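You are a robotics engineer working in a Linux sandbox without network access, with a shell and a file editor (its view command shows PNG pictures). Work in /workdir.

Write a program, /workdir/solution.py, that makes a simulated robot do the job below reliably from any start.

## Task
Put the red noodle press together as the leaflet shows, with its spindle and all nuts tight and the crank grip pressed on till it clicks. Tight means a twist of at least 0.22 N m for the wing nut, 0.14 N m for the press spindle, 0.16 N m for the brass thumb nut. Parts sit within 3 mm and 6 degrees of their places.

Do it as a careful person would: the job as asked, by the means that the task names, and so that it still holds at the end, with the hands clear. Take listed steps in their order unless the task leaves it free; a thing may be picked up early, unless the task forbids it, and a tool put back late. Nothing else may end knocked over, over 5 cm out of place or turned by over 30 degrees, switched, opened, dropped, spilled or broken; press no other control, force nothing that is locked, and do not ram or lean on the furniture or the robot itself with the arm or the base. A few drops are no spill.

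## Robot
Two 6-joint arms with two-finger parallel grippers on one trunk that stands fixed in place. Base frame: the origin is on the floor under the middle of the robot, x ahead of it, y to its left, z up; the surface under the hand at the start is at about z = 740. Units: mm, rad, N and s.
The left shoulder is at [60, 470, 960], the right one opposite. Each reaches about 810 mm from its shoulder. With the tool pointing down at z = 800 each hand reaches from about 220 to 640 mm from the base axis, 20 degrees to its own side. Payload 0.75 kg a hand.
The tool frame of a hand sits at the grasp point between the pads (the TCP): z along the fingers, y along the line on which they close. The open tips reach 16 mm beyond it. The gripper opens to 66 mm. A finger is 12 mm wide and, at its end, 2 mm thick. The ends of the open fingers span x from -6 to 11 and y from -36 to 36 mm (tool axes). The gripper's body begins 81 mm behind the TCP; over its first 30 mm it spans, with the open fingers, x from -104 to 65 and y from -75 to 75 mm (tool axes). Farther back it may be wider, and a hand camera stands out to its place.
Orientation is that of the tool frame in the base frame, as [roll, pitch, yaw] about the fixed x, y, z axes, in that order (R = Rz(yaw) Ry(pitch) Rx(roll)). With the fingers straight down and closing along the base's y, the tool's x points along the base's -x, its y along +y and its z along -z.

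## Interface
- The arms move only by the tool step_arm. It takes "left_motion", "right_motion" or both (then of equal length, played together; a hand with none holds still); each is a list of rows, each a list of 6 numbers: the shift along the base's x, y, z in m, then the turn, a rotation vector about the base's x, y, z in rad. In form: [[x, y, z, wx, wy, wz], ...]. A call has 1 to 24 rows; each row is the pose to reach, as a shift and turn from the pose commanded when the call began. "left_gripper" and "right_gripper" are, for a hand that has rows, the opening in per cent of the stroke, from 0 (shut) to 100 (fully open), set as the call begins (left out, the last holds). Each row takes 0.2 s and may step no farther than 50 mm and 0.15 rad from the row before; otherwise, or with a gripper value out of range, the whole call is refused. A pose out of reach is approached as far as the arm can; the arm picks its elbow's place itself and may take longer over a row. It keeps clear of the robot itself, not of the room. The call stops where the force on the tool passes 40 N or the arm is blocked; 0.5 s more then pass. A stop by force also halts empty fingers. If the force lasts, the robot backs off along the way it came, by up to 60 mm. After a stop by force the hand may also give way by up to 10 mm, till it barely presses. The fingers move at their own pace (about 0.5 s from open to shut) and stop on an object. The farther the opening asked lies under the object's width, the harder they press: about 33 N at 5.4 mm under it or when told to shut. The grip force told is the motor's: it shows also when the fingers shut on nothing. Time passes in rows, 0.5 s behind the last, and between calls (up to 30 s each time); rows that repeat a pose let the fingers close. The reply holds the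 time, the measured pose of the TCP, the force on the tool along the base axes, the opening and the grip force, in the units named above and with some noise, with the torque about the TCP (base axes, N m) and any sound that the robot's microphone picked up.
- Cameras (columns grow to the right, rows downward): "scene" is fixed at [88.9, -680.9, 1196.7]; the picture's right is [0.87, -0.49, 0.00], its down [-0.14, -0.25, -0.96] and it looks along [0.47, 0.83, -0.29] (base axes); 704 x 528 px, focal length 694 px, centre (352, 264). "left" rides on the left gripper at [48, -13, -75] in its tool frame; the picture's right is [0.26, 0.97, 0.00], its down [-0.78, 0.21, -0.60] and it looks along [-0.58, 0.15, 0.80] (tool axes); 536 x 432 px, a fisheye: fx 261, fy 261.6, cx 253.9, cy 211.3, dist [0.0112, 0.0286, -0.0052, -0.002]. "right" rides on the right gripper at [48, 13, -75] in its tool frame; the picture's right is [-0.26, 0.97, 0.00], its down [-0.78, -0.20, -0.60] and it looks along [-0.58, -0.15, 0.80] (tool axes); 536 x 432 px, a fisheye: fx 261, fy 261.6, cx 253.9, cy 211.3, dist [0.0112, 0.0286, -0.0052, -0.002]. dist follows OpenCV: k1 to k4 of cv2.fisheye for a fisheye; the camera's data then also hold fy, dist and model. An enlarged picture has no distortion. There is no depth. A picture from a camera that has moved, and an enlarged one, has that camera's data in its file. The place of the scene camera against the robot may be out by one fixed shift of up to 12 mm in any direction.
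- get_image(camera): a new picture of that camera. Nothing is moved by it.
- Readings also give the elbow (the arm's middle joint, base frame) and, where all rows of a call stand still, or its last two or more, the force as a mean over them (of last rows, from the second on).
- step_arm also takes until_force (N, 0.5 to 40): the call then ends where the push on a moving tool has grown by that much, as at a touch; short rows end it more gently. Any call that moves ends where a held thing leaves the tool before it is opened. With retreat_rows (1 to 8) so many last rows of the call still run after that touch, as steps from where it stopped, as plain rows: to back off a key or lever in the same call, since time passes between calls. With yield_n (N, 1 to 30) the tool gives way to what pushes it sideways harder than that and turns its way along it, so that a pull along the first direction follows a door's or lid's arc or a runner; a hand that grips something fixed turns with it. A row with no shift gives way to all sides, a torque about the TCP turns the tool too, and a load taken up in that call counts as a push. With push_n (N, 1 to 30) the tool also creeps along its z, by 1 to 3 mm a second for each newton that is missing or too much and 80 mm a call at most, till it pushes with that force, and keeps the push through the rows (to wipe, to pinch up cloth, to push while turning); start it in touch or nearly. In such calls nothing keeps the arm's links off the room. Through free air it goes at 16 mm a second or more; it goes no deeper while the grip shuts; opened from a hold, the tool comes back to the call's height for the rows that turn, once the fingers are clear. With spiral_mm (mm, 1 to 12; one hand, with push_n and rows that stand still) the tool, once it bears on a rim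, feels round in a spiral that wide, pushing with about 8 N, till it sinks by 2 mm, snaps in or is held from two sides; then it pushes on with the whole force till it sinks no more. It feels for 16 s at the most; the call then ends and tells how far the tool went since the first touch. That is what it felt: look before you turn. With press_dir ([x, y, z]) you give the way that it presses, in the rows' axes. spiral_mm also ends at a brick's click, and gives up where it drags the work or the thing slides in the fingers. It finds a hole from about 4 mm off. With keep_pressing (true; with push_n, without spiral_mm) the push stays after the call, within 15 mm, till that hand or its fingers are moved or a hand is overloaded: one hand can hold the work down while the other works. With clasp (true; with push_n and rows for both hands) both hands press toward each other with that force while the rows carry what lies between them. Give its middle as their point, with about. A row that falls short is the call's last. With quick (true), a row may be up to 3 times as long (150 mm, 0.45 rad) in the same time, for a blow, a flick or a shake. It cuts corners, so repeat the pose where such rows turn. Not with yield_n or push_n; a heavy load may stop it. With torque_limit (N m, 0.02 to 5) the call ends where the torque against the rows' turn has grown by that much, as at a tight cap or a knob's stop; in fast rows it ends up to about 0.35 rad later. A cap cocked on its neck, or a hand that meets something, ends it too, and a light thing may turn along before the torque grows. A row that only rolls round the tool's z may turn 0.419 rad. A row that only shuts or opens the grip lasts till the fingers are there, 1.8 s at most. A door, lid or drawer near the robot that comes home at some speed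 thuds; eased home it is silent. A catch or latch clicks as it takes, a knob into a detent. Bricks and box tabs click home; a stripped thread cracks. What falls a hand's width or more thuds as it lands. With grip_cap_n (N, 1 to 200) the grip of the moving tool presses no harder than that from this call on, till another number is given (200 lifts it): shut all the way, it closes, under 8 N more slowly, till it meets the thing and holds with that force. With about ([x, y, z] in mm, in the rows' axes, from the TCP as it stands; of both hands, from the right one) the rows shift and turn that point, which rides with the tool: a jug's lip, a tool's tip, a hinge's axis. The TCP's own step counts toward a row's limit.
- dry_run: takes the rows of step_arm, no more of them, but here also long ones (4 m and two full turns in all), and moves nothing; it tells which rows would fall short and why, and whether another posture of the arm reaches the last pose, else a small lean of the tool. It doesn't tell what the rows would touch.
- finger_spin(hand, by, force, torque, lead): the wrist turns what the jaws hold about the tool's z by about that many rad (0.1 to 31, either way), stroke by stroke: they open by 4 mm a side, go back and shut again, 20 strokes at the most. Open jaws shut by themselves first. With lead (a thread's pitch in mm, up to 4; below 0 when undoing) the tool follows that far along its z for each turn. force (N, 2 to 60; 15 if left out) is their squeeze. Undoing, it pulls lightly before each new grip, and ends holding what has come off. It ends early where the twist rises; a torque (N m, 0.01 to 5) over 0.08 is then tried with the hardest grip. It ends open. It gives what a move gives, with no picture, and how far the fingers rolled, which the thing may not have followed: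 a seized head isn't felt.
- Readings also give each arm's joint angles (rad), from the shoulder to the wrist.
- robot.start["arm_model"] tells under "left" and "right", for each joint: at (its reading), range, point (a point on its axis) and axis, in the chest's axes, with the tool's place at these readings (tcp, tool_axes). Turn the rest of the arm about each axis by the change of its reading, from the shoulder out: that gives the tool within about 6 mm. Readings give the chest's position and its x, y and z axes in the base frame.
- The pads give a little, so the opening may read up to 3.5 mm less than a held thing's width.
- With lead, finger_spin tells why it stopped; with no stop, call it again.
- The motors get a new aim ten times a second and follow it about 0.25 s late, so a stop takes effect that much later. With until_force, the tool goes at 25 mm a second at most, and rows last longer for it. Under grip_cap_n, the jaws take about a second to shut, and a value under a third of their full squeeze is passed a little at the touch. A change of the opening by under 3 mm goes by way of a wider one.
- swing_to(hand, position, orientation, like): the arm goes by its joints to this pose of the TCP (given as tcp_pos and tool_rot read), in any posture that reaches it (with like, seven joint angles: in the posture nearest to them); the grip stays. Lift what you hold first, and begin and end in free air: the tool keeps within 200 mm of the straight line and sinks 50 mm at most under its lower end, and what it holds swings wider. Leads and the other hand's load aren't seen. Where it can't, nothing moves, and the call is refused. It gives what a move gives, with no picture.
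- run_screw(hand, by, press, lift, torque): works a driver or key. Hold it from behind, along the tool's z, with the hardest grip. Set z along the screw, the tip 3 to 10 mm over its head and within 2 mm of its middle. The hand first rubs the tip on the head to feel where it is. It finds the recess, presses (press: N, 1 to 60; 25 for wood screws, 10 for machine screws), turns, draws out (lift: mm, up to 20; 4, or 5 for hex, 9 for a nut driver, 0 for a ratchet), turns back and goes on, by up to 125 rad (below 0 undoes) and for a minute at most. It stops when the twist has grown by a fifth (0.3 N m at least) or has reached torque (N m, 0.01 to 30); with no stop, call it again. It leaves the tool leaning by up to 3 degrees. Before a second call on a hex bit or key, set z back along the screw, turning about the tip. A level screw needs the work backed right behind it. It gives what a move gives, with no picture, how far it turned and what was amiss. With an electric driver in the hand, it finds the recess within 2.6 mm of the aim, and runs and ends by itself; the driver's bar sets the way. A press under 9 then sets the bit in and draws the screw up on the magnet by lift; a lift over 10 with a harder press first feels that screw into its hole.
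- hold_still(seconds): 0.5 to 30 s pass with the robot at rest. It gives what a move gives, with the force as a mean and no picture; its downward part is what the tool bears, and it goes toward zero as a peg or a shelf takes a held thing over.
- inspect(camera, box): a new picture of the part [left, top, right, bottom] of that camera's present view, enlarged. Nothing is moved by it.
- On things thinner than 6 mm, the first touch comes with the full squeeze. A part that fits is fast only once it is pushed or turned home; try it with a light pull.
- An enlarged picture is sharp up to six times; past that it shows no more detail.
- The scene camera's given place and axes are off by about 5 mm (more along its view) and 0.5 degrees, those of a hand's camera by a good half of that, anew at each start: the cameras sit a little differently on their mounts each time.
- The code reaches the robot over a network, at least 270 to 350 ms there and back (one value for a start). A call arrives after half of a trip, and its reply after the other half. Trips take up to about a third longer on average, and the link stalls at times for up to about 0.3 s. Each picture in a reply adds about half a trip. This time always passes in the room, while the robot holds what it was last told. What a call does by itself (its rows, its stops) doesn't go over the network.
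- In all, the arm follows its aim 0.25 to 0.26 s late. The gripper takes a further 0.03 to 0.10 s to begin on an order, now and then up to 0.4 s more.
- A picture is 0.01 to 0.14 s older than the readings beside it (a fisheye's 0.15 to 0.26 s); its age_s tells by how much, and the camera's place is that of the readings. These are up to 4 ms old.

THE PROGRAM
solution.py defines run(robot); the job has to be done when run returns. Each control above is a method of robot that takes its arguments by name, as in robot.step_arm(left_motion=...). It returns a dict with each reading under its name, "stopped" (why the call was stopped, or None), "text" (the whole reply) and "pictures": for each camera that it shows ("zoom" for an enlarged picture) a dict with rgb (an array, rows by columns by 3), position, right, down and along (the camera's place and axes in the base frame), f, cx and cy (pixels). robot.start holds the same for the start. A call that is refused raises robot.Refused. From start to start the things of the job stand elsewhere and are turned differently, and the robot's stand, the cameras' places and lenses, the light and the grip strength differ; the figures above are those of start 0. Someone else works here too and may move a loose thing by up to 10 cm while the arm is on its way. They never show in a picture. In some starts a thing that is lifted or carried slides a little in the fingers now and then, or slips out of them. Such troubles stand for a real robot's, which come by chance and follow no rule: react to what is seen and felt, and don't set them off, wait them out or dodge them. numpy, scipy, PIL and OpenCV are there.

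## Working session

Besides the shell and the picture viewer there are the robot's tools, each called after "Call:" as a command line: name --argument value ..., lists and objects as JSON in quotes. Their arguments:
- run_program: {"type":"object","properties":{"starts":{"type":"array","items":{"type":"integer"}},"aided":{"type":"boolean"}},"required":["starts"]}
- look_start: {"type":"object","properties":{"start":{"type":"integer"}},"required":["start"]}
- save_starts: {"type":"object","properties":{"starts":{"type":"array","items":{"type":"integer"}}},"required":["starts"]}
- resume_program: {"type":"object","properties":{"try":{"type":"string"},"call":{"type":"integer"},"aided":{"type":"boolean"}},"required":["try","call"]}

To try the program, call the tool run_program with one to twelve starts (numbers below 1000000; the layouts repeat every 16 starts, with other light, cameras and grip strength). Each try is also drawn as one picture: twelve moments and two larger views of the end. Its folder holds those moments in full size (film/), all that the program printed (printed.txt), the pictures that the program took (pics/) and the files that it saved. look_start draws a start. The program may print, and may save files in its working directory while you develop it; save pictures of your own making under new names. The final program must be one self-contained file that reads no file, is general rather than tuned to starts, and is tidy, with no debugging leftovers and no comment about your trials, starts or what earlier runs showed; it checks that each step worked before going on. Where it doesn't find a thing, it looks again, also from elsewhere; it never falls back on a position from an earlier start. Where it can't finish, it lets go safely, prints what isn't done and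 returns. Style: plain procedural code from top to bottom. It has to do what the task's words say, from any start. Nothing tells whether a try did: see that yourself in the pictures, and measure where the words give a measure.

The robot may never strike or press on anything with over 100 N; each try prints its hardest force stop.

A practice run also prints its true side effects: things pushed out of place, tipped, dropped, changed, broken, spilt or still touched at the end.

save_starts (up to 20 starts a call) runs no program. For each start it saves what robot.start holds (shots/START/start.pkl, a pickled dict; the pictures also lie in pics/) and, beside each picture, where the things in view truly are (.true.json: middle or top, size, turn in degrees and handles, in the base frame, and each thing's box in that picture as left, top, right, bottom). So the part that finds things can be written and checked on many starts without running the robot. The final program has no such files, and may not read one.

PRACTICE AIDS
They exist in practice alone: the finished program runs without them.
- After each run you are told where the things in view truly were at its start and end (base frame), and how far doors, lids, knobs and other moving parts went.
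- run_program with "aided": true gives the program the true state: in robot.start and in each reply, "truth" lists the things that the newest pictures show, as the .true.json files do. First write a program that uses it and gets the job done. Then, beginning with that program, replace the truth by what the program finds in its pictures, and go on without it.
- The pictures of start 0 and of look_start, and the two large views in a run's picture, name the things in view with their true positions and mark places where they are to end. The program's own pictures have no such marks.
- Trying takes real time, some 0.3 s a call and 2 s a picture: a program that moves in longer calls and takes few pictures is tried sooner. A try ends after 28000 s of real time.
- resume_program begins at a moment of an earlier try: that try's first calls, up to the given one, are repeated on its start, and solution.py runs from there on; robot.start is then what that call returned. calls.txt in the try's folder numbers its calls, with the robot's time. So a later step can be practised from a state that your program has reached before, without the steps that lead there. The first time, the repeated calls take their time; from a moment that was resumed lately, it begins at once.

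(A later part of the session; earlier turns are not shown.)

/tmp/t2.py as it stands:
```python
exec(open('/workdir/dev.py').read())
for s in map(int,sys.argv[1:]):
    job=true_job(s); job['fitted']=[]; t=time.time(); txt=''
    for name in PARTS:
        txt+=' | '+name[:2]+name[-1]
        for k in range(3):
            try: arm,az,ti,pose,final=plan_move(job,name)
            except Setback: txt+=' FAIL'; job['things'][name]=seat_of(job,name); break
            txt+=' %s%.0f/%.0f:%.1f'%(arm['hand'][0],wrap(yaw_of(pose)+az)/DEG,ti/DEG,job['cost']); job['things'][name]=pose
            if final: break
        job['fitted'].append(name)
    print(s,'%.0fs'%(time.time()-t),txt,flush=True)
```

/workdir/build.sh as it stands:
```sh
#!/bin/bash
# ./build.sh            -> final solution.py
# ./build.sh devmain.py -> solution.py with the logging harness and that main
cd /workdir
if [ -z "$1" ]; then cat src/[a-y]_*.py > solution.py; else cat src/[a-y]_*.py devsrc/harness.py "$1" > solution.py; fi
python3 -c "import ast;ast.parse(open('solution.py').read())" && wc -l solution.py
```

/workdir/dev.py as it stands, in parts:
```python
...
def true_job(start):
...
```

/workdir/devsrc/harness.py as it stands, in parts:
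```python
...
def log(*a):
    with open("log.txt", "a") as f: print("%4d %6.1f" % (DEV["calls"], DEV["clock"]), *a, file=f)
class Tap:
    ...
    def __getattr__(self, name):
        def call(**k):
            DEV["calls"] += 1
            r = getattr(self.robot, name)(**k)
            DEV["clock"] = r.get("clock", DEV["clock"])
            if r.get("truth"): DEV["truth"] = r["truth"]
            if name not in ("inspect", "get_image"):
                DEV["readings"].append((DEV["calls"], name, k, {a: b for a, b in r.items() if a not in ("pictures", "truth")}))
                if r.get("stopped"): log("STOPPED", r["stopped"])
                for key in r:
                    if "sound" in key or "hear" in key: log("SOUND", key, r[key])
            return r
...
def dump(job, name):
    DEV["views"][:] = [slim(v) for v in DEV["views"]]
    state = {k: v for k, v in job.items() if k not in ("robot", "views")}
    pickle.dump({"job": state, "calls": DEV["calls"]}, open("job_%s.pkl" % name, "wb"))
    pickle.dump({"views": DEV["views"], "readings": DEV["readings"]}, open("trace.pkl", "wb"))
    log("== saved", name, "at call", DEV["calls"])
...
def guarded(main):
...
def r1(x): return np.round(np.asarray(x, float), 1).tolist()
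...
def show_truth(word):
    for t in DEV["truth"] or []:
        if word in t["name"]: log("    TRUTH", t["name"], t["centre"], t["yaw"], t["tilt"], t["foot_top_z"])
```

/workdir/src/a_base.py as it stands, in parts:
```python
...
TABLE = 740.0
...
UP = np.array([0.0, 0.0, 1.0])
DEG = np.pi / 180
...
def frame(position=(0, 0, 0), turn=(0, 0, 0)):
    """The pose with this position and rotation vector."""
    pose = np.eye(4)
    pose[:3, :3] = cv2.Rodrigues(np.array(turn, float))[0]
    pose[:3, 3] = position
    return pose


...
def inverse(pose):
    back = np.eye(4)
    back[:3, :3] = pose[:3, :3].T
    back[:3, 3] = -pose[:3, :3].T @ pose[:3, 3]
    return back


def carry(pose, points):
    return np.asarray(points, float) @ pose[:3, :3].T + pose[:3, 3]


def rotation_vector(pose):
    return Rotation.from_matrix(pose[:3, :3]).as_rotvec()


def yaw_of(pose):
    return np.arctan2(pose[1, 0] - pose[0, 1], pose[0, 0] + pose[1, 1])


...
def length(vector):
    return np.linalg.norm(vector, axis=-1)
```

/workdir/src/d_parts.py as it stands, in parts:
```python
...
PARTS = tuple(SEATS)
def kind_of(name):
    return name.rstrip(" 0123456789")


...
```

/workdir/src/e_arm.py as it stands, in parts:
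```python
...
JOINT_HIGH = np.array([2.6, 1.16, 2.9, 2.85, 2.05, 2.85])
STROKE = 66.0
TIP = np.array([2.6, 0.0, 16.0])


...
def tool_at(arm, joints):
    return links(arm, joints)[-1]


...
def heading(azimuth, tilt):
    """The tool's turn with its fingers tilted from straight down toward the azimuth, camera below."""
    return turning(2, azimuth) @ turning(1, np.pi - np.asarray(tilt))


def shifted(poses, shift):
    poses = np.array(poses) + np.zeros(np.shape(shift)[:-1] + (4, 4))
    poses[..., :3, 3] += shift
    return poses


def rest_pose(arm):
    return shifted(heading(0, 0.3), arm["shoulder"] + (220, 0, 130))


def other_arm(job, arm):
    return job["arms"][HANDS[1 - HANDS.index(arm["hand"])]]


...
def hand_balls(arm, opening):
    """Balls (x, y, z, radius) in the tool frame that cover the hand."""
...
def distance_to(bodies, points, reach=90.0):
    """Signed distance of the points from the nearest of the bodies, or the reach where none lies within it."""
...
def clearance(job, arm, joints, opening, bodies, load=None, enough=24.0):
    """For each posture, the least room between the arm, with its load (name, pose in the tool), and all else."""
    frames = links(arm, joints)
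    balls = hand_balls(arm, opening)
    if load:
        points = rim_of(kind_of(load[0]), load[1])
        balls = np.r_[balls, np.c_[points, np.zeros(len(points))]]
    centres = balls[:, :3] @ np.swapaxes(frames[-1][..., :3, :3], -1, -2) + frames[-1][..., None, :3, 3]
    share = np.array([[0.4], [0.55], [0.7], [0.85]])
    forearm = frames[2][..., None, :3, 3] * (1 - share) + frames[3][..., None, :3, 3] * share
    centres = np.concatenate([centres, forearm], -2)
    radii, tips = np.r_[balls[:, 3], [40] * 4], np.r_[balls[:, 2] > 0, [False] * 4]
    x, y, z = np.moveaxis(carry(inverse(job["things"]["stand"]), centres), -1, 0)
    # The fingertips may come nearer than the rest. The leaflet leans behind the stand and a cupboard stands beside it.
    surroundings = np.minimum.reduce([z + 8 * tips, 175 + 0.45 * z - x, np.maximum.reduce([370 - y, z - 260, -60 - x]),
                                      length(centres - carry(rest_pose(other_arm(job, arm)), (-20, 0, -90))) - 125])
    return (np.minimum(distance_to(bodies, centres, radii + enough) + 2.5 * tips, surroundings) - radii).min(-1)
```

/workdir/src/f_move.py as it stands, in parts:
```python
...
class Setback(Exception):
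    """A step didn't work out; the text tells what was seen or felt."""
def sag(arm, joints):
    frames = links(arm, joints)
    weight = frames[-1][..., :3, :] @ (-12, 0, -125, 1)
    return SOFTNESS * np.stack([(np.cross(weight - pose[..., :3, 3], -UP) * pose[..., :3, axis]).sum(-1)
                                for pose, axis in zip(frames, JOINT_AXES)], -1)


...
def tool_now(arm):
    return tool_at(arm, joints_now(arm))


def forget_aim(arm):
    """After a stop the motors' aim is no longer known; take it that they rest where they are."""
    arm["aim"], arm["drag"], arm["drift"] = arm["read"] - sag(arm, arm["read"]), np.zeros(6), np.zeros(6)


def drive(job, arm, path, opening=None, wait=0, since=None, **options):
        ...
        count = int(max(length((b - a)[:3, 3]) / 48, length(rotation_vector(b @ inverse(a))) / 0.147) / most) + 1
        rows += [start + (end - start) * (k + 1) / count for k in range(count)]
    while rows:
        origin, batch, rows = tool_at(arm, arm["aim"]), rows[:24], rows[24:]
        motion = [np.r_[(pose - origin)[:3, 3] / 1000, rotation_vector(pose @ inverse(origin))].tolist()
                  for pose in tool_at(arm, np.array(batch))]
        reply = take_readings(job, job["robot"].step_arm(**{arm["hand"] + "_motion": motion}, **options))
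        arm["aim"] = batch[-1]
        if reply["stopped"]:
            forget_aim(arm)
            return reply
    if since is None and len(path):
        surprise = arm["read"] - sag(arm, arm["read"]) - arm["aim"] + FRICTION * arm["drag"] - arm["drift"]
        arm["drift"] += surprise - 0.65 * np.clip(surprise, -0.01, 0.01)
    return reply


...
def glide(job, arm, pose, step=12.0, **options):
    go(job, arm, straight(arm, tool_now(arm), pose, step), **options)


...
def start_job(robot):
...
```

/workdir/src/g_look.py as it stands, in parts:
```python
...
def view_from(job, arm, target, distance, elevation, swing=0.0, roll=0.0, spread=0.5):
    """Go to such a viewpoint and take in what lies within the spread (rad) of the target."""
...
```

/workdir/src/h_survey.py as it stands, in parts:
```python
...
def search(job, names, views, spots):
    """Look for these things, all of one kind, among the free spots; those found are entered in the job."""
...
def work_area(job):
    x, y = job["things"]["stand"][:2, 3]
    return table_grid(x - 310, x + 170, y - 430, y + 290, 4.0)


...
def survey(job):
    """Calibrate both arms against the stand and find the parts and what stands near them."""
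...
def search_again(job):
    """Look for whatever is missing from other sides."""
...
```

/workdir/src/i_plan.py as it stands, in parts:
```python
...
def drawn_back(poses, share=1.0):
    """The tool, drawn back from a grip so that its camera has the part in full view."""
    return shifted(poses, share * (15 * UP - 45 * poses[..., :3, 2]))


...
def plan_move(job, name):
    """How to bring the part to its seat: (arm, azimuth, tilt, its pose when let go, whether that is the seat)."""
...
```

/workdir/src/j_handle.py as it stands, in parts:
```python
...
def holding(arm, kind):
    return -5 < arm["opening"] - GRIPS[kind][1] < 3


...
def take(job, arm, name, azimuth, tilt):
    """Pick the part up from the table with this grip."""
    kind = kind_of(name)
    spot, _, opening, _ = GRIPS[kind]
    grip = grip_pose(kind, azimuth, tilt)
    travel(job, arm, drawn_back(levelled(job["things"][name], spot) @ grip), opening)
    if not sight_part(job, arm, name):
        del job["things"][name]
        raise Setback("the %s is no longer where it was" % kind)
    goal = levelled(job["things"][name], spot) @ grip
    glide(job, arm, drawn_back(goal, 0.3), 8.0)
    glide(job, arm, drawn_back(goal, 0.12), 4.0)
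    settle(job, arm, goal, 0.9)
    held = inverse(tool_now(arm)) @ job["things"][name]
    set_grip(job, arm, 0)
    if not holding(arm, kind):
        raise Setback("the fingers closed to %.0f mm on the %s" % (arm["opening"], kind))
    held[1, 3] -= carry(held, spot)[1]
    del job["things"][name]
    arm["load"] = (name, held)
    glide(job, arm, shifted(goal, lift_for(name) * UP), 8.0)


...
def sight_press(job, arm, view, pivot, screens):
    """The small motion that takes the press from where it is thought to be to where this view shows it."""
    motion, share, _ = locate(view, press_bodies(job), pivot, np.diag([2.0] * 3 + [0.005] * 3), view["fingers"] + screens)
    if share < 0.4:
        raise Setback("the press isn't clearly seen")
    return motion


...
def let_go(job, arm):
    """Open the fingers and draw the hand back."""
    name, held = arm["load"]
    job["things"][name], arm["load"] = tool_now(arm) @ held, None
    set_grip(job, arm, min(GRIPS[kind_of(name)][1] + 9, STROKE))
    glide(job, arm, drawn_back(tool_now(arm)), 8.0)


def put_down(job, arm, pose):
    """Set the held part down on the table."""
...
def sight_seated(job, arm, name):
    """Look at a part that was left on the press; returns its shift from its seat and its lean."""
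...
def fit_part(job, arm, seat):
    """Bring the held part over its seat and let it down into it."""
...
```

View /workdir/runs/011_start1/film.png

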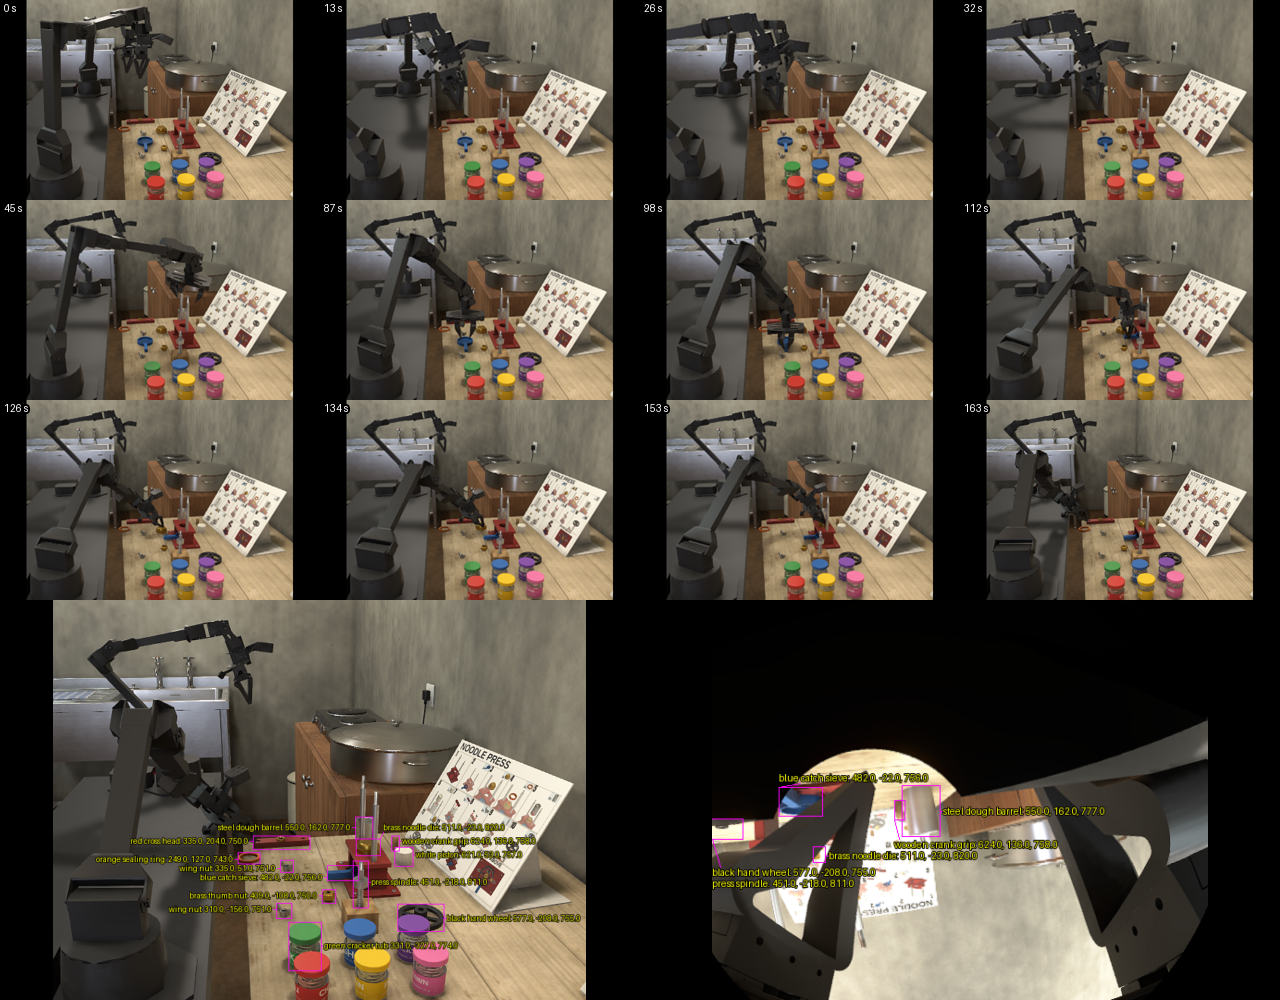

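```bash
cd /workdir
python3 - <<'E'
s=open('src/e_arm.py').read()
i=s.index("    x, y, z = np.moveaxis(carry(inverse(job")
s=s[:i]+'''    x, y, z = np.moveaxis(carry(inverse(job["things"]["stand"]), centres), -1, 0)
    table, leaflet, cupboard = z + 5.5 * tips, 175 + 0.45 * z - x, np.maximum.reduce([370 - y, z - 260, -60 - x])
    deck = np.maximum(centres[..., 0] - DECK[0], centres[..., 2] - DECK[1])
    parked = length(centres - carry(rest_pose(other_arm(job, arm)), (-20, 0, -90))) - 125
    gaps = np.minimum.reduce([distance_to(bodies, centres, radii + enough), table, leaflet, cupboard, deck, parked])
    return (gaps + 2.5 * tips - radii).min(-1)


'''
s=s.replace("STROKE = 66.0\n","STROKE = 66.0\nDECK = (200.0, 840.0)  # front and top of the plate that the arms stand on\n")
open('src/e_arm.py','w').write(s)
s=open('src/f_move.py').read()
s=s.replace('''        if reply["stopped"]:
            forget_aim(arm)
''','''        if "as far as the arm can" in reply["text"]:
            reply["stopped"] = reply["stopped"] or "out of reach"
        if reply["stopped"]:
            forget_aim(arm)
''')
open('src/f_move.py','w').write(s)
s=open('src/h_survey.py').read()
s=s.rstrip()+'''


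def find_again(job, name, spot):
    """Look for a part that isn't where it was: first round that spot, then all over the table."""
    job["things"].pop(name, None)
    spots, views = work_area(job), []
    arm = min(job["arms"].values(), key=lambda arm: length(arm["shoulder"] - spot))
    for elevation, swing in ((1.2, 0.0), (0.95, 0.6), (0.95, -0.6)):
        views += filter(None, [view_from(job, arm, spot * (1, 1, 0) + TABLE * UP, 330, elevation, swing)])
        if len(views) > 1:
            search(job, [name], views, spots[length((spots - spot)[:, :2]) < 150])
        if name in job["things"]:
            return
    search_again(job)


'''
open('src/h_survey.py','w').write(s)
s=open('src/j_handle.py').read()
s=s.replace('''        del job["things"][name]
        raise Setback("the %s is no longer where it was" % kind)''','''        find_again(job, name, job["things"][name][:3, 3])
        raise Setback("the %s was no longer where it had been" % kind)''')
s=s.replace('''    if share < 0.4:
        raise Setback("the press isn't clearly seen")
    return motion
''','''    return motion if share > 0.4 else np.eye(4)
''')
open('src/j_handle.py','w').write(s)
E
cat > devsrc/m2.py <<'E'
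def probe(job):
    arm = job["arms"]["left"]; origin = tool_at(arm, arm["aim"])
    for y in (0, 200):
        for tag, poses in (("x", [shifted(heading(-np.pi + 0.6, 0.3), (x, y, 800)) for x in range(260, 140, -5)]), ("z", [shifted(heading(-1.57, 0.2), (130, y, z)) for z in range(900, 804, -4)])):
            rows = [np.r_[(p - origin)[:3, 3] / 1000, rotation_vector(p @ inverse(origin))].tolist() for p in poses]
            try: log("probe", tag, y, job["robot"].dry_run(left_motion=rows)["text"][:420].replace("\n", "|"))
            except Exception as e: log("probe", repr(e))
def main(robot):
    job = start_job(robot)
    survey(job)
    log({k: r1(np.r_[p[:2, 3], yaw_of(p) / DEG]) for k, p in job["things"].items()})
    probe(job)
    dump(job, "survey")
    for name in PARTS[:6]:
        for attempt in range(5):
            arm, azimuth, tilt, pose, final = plan_move(job, name)
            try: take(job, arm, name, azimuth, tilt)
            except Setback as e:
                log("SETBACK", e); continue
            if final: break
            put_down(job, arm, pose)
        fit_part(job, arm, pose)
        let_go(job, arm)
        sight_seated(job, arm, name); show_truth(kind_of(name))
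        job["fitted"].append(name)
        dump(job, name.replace(" ", ""))
run = guarded(main)
E
sed -i 's/if name not in ("inspect", "get_image"):/if name not in ("inspect", "get_image", "dry_run"):/' devsrc/harness.py; ./build.sh devsrc/m2.py
```

```text
1540 solution.py
```

Call:
run_program --starts '[12,1]' --aided true

```text
start 12: the program ran to its end; ended at 108 s after 41 calls; force stops 0; side effects: none; picture: runs/012_start12/film.png
truly, at the start (base frame, mm): blue catch sieve middle [248.0, 252.0, 749.0], turned 7.0 degrees; brass noodle die middle [358.0, 285.0, 754.0], turned -175.0 degrees; orange sealing ring middle [557.0, 167.0, 743.0], turned -164.0 degrees; steel dough barrel middle [569.0, 312.0, 777.0], turned -137.0 degrees; white piston middle [410.0, 381.0, 757.0], turned 95.0 degrees; red cross head middle [316.0, 442.0, 750.0], turned 0.0 degrees; black hand wheel middle [525.0, 53.0, 755.0], turned -96.0 degrees; wing nut middle [320.0, 68.0, 751.0], turned 18.0 degrees; wing nut middle [267.0, 121.0, 751.0], turned 136.0 degrees; press spindle middle [401.0, 32.0, 811.0], turned -90.0 degrees; brass thumb nut middle [360.0, 205.0, 750.0], turned 174.0 degrees; wooden crank grip middle [346.0, 372.0, 758.0], turned -100.0 degrees; green cracker tub middle [281.0, -77.0, 774.0], turned -101.0 degrees; blue cracker tub middle [376.0, -77.0, 774.0], turned -83.0 degrees; red cracker tub middle [281.0, -165.0, 774.0], turned -110.0 degrees; yellow cracker tub middle [376.0, -165.0, 774.0], turned -92.0 degrees
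truly, at the end (base frame, mm): blue catch sieve middle [248.0, 252.0, 749.0], turned 7.0 degrees; brass noodle die middle [358.0, 285.0, 754.0], turned -175.0 degrees; orange sealing ring middle [557.0, 167.0, 743.0], turned -164.0 degrees; steel dough barrel middle [569.0, 312.0, 777.0], turned -137.0 degrees; white piston middle [410.0, 381.0, 757.0], turned 95.0 degrees; red cross head middle [316.0, 442.0, 750.0], turned 0.0 degrees; black hand wheel middle [525.0, 53.0, 755.0], turned -96.0 degrees; wing nut middle [320.0, 68.0, 751.0], turned 18.0 degrees; wing nut middle [267.0, 121.0, 751.0], turned 136.0 degrees; press spindle middle [401.0, 32.0, 811.0], turned -90.0 degrees; brass thumb nut middle [360.0, 205.0, 750.0], turned 174.0 degrees; wooden crank grip middle [346.0, 372.0, 758.0], turned -100.0 degrees; brown carton back bottom flap middle [270.0, -495.0, 751.0], turned to 0.0 degrees (shut 90.0, open 0.0); brown carton back wall middle [356.0, -495.0, 751.0], turned to 178.0 degrees (shut 90.0, open 0.0); brown carton front bottom flap middle [270.0, -345.0, 742.0], turned to 0.0 degrees (shut 90.0, open 0.0); brown carton back top flap middle [442.0, -495.0, 751.0], turned to 0.0 degrees (shut 90.0, open 0.0)
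truly, parts that move: brown carton back bottom flap turns from 90 (shut) to 0 (open) degrees: 0 at the start, 0 to 0 on the way, 0 at the end; brown carton back wall turns from 90 (shut) to 0 (open) degrees: 178 at the start, 178 to 178 on the way, 178 at the end; brown carton front bottom flap turns from 90 (shut) to 0 (open) degrees: 0 at the start, 0 to 0 on the way, 0 at the end; brown carton left bottom flap turns from 90 (shut) to 0 (open) degrees: 0 at the start, 0 to 0 on the way, 0 at the end; brown carton back top flap turns from 90 (shut) to 0 (open) degrees: 0 at the start, 0 to 0 on the way, 0 at the end
 line 1223, in plan_move
    raise Setback("no grip can bring the %s to its seat" % kind)
<run_path>.Setback: no grip can bring the sieve to its seat

start 1: the program ran to its end; ended at 99 s after 40 calls; force stops 0; side effects: none; picture: runs/012_start1/film.png
truly, at the start (base frame, mm): blue catch sieve middle [335.0, -55.0, 749.0], turned -3.0 degrees; brass noodle die middle [425.0, 70.0, 754.0], turned 25.0 degrees; orange sealing ring middle [249.0, 127.0, 743.0], turned -136.0 degrees; steel dough barrel middle [550.0, 162.0, 777.0], turned 57.0 degrees; white piston middle [621.0, 53.0, 757.0], turned -17.0 degrees; red cross head middle [335.0, 204.0, 750.0], turned 1.0 degrees; black hand wheel middle [577.0, -208.0, 755.0], turned -122.0 degrees; wing nut middle [310.0, -156.0, 751.0], turned -51.0 degrees; wing nut middle [335.0, 51.0, 751.0], turned 131.0 degrees; press spindle middle [451.0, -218.0, 811.0], turned -90.0 degrees; brass thumb nut middle [409.0, -108.0, 750.0], turned 55.0 degrees; wooden crank grip middle [624.0, 136.0, 758.0], turned 84.0 degrees; green cracker tub middle [331.0, -327.0, 774.0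], turned -101.0 degrees; blue cracker tub middle [426.0, -327.0, 774.0], turned -83.0 degrees; red cracker tub middle [331.0, -415.0, 774.0], turned -110.0 degrees; purple cracker tub middle [521.0, -327.0, 774.0], turned -65.0 degrees
truly, at the end (base frame, mm): blue catch sieve middle [335.0, -57.0, 748.0], turned -1.0 degrees; brass noodle die middle [425.0, 70.0, 754.0], turned 25.0 degrees; orange sealing ring middle [249.0, 127.0, 743.0], turned -136.0 degrees; steel dough barrel middle [550.0, 162.0, 777.0], turned 57.0 degrees; white piston middle [621.0, 53.0, 757.0], turned -17.0 degrees; red cross head middle [335.0, 204.0, 750.0], turned 1.0 degrees; black hand wheel middle [577.0, -208.0, 755.0], turned -122.0 degrees; wing nut middle [310.0, -156.0, 751.0], turned -51.0 degrees; wing nut middle [335.0, 51.0, 751.0], turned 131.0 degrees; press spindle middle [451.0, -218.0, 811.0], turned -90.0 degrees; brass thumb nut middle [409.0, -108.0, 750.0], turned 55.0 degrees; wooden crank grip middle [624.0, 136.0, 758.0], turned 84.0 degrees; green cracker tub middle [331.0, -327.0, 774.0], turned -101.0 degrees; blue cracker tub middle [426.0, -327.0, 774.0], turned -83.0 degrees; purple cracker tub middle [521.0, -327.0, 774.0], turned -65.0 degrees; red cracker tub middle [331.0, -415.0, 774.0], turned -110.0 degrees
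truly, parts that move: brown carton left bottom flap turns from 90 (shut) to 0 (open) degrees: 0 at the start, 0 to 0 on the way, 0 at the end
un_path>.Setback: the right hand was stopped: stopped in row 1 (right hand): the held thing left the tool; the commanded pose is now the measured one
```

```bash
cd /workdir; grep probe runs/012_start1/log.txt | cut -c1-470;  grep -v "find_stand\|sight_stand\|File\|\^\^\|~~\|probe" runs/012_start1/log.txt | sed -n '5,14p' | cut -c1-130; python3 - <<'E'
import pickle
t=pickle.load(open('runs/012_start1/trace.pkl','rb'))
for n,name,k,r in t['readings'][-3:]: print(n,[ (a,b) for a,b in r.items() if a.startswith('right') and a.split('_')[-1] in('pos','width','force')], [l for l in r['text'].split('\n') if l.split(':')[0] not in r])
E
```

```text
  29   54.8 probe x 0 left hand would fall short: row 11, 12, 13, 14, 15, 16, 17, 18, 19, 20, 21, 22, 23, 24 (row 11: the arm would meet the robot's body; short by 8.0 mm and 0.0 rad; no clear posture reaches the last pose from here)
  30   54.8 probe z 0 left hand would fall short: row 13, 14, 15, 16, 17, 18, 19, 20, 21, 22, 23, 24 (row 13: the arm would meet the robot's body; short by 3.0 mm and 0.0 rad; no clear posture reaches the last pose from here)
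  31   54.8 probe x 200 left hand would fall short: row 11, 12, 13, 14, 15, 16, 17, 18, 19, 20, 21, 22, 23, 24 (row 11: the arm would meet the robot's body; short by 8.0 mm and 0.0 rad; no clear posture reaches the last pose from here)
  32   54.8 probe z 200 left hand would fall short: row 13, 14, 15, 16, 17, 18, 19, 20, 21, 22, 23, 24 (row 13: the arm would meet the robot's body; short by 3.0 mm and 0.0 rad; no clear posture reaches the last pose from here)
  32   54.8   plan_move sieve right az 85 tilt 10 to [513.5, -30.4, 748.0] [0.0, 0.0, -0.7] True
  34   90.1     fit in sight_part 0.67 [1.8, 1.2, -0.3] [0.0, 0.0, 1.4] sd [0.1, 0.3, 0.4]
  37   95.3   settle miss 0.46/0.9 F[-4.0, -4.6, 2.3]
  38   96.5   set_grip 0 -> 12.9
  40   99.2 STOPPED stopped in row 1 (right hand): the held thing left the tool; the commanded pose is now the measured one
  40   99.2 Traceback (most recent call last):
    try: main(Tap(robot))
    fit_part(job, arm, pose)
    return slide_in(job, arm, seat)
    travel(job, arm, shifted(seat @ inverse(arm["load"][1]), 26 * UP - max(starts, default=20) * ahead))
38 [('right_tcp_pos', [331.6, -90.9, 759.3]), ('right_force', [-3.3, -5.2, 3.0]), ('right_gripper_width', 12.9), ('right_grip_force', 32.6)] []
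39 [('right_tcp_pos', [330.3, -91.7, 788.3]), ('right_force', [1.6, 1.6, -3.9]), ('right_gripper_width', 12.9), ('right_grip_force', 32.8)] []
40 [('right_tcp_pos', [331.5, -91.4, 790.1]), ('right_force', [-0.5, 0.0, -0.2]), ('right_gripper_width', 0.0), ('right_grip_force', 25.4)] []
```

```bash
cd /workdir; cat > /tmp/t3.py <<'E'
exec(open('/workdir/dev.py').read())
job=true_job(12); arm=job['arms']['left']; b=hand_balls(arm,66)
c=carry(shifted(heading(-1.57,0.2),(130,0,855)),b[:,:3]); print((c[:,2]-b[:,3]).min())
c=carry(shifted(heading(-np.pi+0.6,0.3),(218,0,800)),b[:,:3]); k=c[:,2]-b[:,3]<837; print((c[k,0]-b[k,3]).min())
arm=job['arms']['right']; b=hand_balls(arm,66)
P=frame([237.0,107.7,820.1],Rotation.from_euler('xyz',[3.11,0.747,-2.663]).as_rotvec()); c=carry(P,b[:,:3]); g=np.maximum(c[:,0]-180,c[:,2]-837)-b[:,3]; i=np.argsort(g)[:3]; print(g[i],c[i],b[i])
E
python3 /tmp/t3.py
```

```text
837.6898462420206
181.6028526402693
[-7.3  -3.28 -2.41] [[147.85  73.32 841.7 ]
 [168.83 134.35 833.72]
 [177.59 135.42 828.96]] [[ 55.    13.07 -80.    12.  ]
 [ 26.14  56.38 -41.     0.  ]
 [ 23.31  53.   -32.     0.  ]]
```

```bash
cd /workdir; python3 - <<'E'
s=open('src/e_arm.py').read()
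s=s.replace("DECK = (200.0, 840.0)","DECK = (181.0, 837.0)")
s=s.replace('''    deck = np.maximum(centres[..., 0] - DECK[0], centres[..., 2] - DECK[1])
''','''    misread = np.minimum(tool_at(arm, joints - arm["offsets"]) - frames[-1], 0)[..., None, :3, 3]
    deck = ((centres + misread)[..., ::2] - DECK).max(-1)
''')
open('src/e_arm.py','w').write(s)
s=open('src/f_move.py').read()
s=s.replace('''def forget_aim(arm):
    """After a stop the motors' aim is no longer known; take it that they rest where they are."""
    arm["aim"], arm["drag"], arm["drift"] = arm["read"] - sag(arm, arm["read"]), np.zeros(6), np.zeros(6)
''','''def forget_aim(arm, at_reading=False):
    """After a stop the motors' aim is only roughly known; the next free move tells it better."""
    arm["aim"] = arm["read"] - sag(arm, arm["read"]) * (not at_reading)
    arm["drag"], arm["drift"], arm["trust"] = np.zeros(6), np.zeros(6), 0.15
''')
s=s.replace('''            forget_aim(arm)
            return reply''','''            forget_aim(arm, "now the measured one" in reply["stopped"])
            return reply''')
s=s.replace('''        arm["drift"] += surprise - 0.65 * np.clip(surprise, -0.01, 0.01)
''','''        arm["drift"] += surprise - arm["trust"] * np.clip(surprise, -0.01, 0.01)
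        arm["trust"] = min(arm["trust"] + 0.25, 0.65)
''')
s=s.replace('''        forget_aim(arm)
    return job''','''        forget_aim(arm)
        arm["trust"] = 0.65
    return job''')
open('src/f_move.py','w').write(s)
E
cat > src/m_job.py <<'E'
# ---------------------------------------------------------------- the job

def bring(job, name):
    """Take the part up, by way of a handier place if need be; returns the arm and the pose to give it."""
    for _ in range(3):
        arm, azimuth, tilt, pose, final = plan_move(job, name)
        take(job, arm, name, azimuth, tilt)
        if final:
            return arm, pose
        put_down(job, arm, pose)
    raise Setback("the %s can't be brought into a good grip" % kind_of(name))


def add_part(job, name):
    arm, pose = bring(job, name)
    fit_part(job, arm, pose)
    let_go(job, arm)
    sight_seated(job, arm, name)
    job["fitted"].append(name)


def recover(job, name):
    """After a setback, free the hands and find the part again."""
    for arm in job["arms"].values():
        if arm["load"] and not holding(arm, kind_of(name)):
            spot, arm["load"] = (tool_now(arm) @ arm["load"][1])[:3, 3], None
            glide(job, arm, drawn_back(tool_now(arm)))
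            find_again(job, name, spot)


E
cat > devsrc/m2.py <<'E'
def main(robot):
    job = start_job(robot)
    survey(job)
    log({k: r1(np.r_[p[:2, 3], yaw_of(p) / DEG]) for k, p in job["things"].items()})
    dump(job, "survey")
    for name in PARTS[:6]:
        for attempt in range(5):
            try:
                add_part(job, name); break
            except Setback as e:
                log("SETBACK", e); recover(job, name)
        else: return
        show_truth(kind_of(name))
        dump(job, name.replace(" ", ""))
run = guarded(main)
E
./build.sh devsrc/m2.py; export OMP_NUM_THREADS=1; python3 /tmp/t2.py 12 1 8 | cut -c1-200
```

```text
1562 solution.py
12 6s  | sie FAIL | die l0/48:2.5 | rig l-60/0:6.1 l0/42:2.3 | bal l0/55:1.8 | pin l-10/28:2.2 | crd l-90/0:1.5 | wi1 l-20/28:2.3 | wi2 l-40/20:2.4 | spe l-30/35:1.0 | whl l-40/28:2.5 | tht l-20/35:1.
1 7s  | sie r0/20:1.4 | die r0/42:2.3 | rig r0/42:2.0 | bal l0/55:1.8 | pin l-80/48:2.5 | crd l-90/55:2.0 | wi1 l0/42:2.9 | wi2 r80/35:2.3 | spe r80/55:1.4 | whl r50/42:2.6 | tht r90/55:2.3 | crp l-30
8 6s  | sie l0/10:1.4 | die l-0/42:2.4 | rig l-0/42:2.2 | bal l-0/48:1.7 | pin l-10/28:2.1 | crd l-90/10:1.9 | wi1 FAIL | wi2 l0/28:2.4 | spe l-10/35:1.0 | whl r40/35:8.9 l-70/35:2.6 | tht l-0/35:1.4 
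```

Call:
run_program --starts '[12,1]' --aided true

```text
start 12: the program ran to its end; ended at 103 s after 37 calls; force stops 0; side effects: none; picture: runs/013_start12/film.png
truly, at the start (base frame, mm): blue catch sieve middle [248.0, 252.0, 749.0], turned 7.0 degrees; brass noodle die middle [358.0, 285.0, 754.0], turned -175.0 degrees; orange sealing ring middle [557.0, 167.0, 743.0], turned -164.0 degrees; steel dough barrel middle [569.0, 312.0, 777.0], turned -137.0 degrees; white piston middle [410.0, 381.0, 757.0], turned 95.0 degrees; red cross head middle [316.0, 442.0, 750.0], turned 0.0 degrees; black hand wheel middle [525.0, 53.0, 755.0], turned -96.0 degrees; wing nut middle [320.0, 68.0, 751.0], turned 18.0 degrees; wing nut middle [267.0, 121.0, 751.0], turned 136.0 degrees; press spindle middle [401.0, 32.0, 811.0], turned -90.0 degrees; brass thumb nut middle [360.0, 205.0, 750.0], turned 174.0 degrees; wooden crank grip middle [346.0, 372.0, 758.0], turned -100.0 degrees; green cracker tub middle [281.0, -77.0, 774.0], turned -101.0 degrees; blue cracker tub middle [376.0, -77.0, 774.0], turned -83.0 degrees; red cracker tub middle [281.0, -165.0, 774.0], turned -110.0 degrees; yellow cracker tub middle [376.0, -165.0, 774.0], turned -92.0 degrees
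truly, at the end (base frame, mm): blue catch sieve middle [248.0, 252.0, 749.0], turned 7.0 degrees; brass noodle die middle [358.0, 285.0, 754.0], turned -175.0 degrees; orange sealing ring middle [557.0, 167.0, 743.0], turned -164.0 degrees; steel dough barrel middle [569.0, 312.0, 777.0], turned -137.0 degrees; white piston middle [410.0, 381.0, 757.0], turned 95.0 degrees; red cross head middle [316.0, 442.0, 750.0], turned 0.0 degrees; black hand wheel middle [525.0, 53.0, 755.0], turned -96.0 degrees; wing nut middle [320.0, 68.0, 751.0], turned 18.0 degrees; wing nut middle [267.0, 121.0, 751.0], turned 136.0 degrees; press spindle middle [401.0, 32.0, 811.0], turned -90.0 degrees; brass thumb nut middle [360.0, 205.0, 750.0], turned 174.0 degrees; wooden crank grip middle [346.0, 372.0, 758.0], turned -100.0 degrees; brown carton back bottom flap middle [270.0, -495.0, 751.0], turned to 0.0 degrees (shut 90.0, open 0.0); brown carton back wall middle [356.0, -495.0, 751.0], turned to 178.0 degrees (shut 90.0, open 0.0); brown carton front bottom flap middle [270.0, -345.0, 742.0], turned to 0.0 degrees (shut 90.0, open 0.0); brown carton back top flap middle [442.0, -495.0, 751.0], turned to 0.0 degrees (shut 90.0, open 0.0)
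truly, parts that move: brown carton back bottom flap turns from 90 (shut) to 0 (open) degrees: 0 at the start, 0 to 0 on the way, 0 at the end; brown carton back wall turns from 90 (shut) to 0 (open) degrees: 178 at the start, 178 to 178 on the way, 178 at the end; brown carton front bottom flap turns from 90 (shut) to 0 (open) degrees: 0 at the start, 0 to 0 on the way, 0 at the end; brown carton left bottom flap turns from 90 (shut) to 0 (open) degrees: 0 at the start, 0 to 0 on the way, 0 at the end; brown carton back top flap turns from 90 (shut) to 0 (open) degrees: 0 at the start, 0 to 0 on the way, 0 at the end

start 1: the program ran to its end; ended at 214 s after 102 calls; force stops 0; side effects: sp barrel is still touched; picture: runs/013_start1/film.png
truly, at the start (base frame, mm): blue catch sieve middle [335.0, -55.0, 749.0], turned -3.0 degrees; brass noodle die middle [425.0, 70.0, 754.0], turned 25.0 degrees; orange sealing ring middle [249.0, 127.0, 743.0], turned -136.0 degrees; steel dough barrel middle [550.0, 162.0, 777.0], turned 57.0 degrees; white piston middle [621.0, 53.0, 757.0], turned -17.0 degrees; red cross head middle [335.0, 204.0, 750.0], turned 1.0 degrees; black hand wheel middle [577.0, -208.0, 755.0], turned -122.0 degrees; wing nut middle [310.0, -156.0, 751.0], turned -51.0 degrees; wing nut middle [335.0, 51.0, 751.0], turned 131.0 degrees; press spindle middle [451.0, -218.0, 811.0], turned -90.0 degrees; brass thumb nut middle [409.0, -108.0, 750.0], turned 55.0 degrees; wooden crank grip middle [624.0, 136.0, 758.0], turned 84.0 degrees; green cracker tub middle [331.0, -327.0, 774.0], turned -101.0 degrees; blue cracker tub middle [426.0, -327.0, 774.0], turned -83.0 degrees; red cracker tub middle [331.0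, -415.0, 774.0], turned -110.0 degrees; purple cracker tub middle [521.0, -327.0, 774.0], turned -65.0 degrees
truly, at the end (base frame, mm): blue catch sieve middle [484.0, -22.0, 756.0], turned -90.0 degrees; brass noodle die middle [511.0, -24.0, 820.0], turned 8.0 degrees; orange sealing ring middle [511.0, -24.0, 825.0], turned 104.0 degrees; steel dough barrel middle [547.0, 164.0, 798.0], turned 58.0 degrees; white piston middle [621.0, 53.0, 757.0], turned -17.0 degrees; red cross head middle [335.0, 204.0, 750.0], turned 1.0 degrees; black hand wheel middle [577.0, -208.0, 755.0], turned -122.0 degrees; wing nut middle [310.0, -156.0, 751.0], turned -51.0 degrees; wing nut middle [335.0, 51.0, 751.0], turned 131.0 degrees; press spindle middle [451.0, -218.0, 811.0], turned -90.0 degrees; brass thumb nut middle [409.0, -108.0, 750.0], turned 55.0 degrees; wooden crank grip middle [624.0, 136.0, 758.0], turned 84.0 degrees; press leaflet middle [792.0, 6.0, 873.0], turned -83.0 degrees; red cracker tub middle [331.0, -415.0, 774.0], turned -110.0 degrees; green cracker tub middle [331.0, -327.0, 774.0], turned -101.0 degrees; yellow cracker tub middle [426.0, -415.0, 774.0], turned -92.0 degrees
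truly, parts that move: brown carton left bottom flap turns from 90 (shut) to 0 (open) degrees: 0 at the start, 0 to 0 on the way, 0 at the end
t(job["arms"].values()), job["things"][name]
                                                                  ~~~~~~~~~~~~~^^^^^^
KeyError: 'barrel'
```

```bash
cd /workdir; ls; wc -l src/*.py devsrc/*.py
```

```text
build.sh
dev.py
devsrc
mont.py
pics
runs
shots
solution.py
src
start0
   69 src/a_base.py
   68 src/b_shapes.py
  182 src/c_fit.py
   83 src/d_parts.py
  152 src/e_arm.py
  197 src/f_move.py
  120 src/g_look.py
  212 src/h_survey.py
  148 src/i_plan.py
  193 src/j_handle.py
   26 src/kin0.py
   30 src/m_job.py
   93 devsrc/harness.py
   19 devsrc/m1.py
   15 devsrc/m2.py
   32 devsrc/m3.py
 1639 total
```

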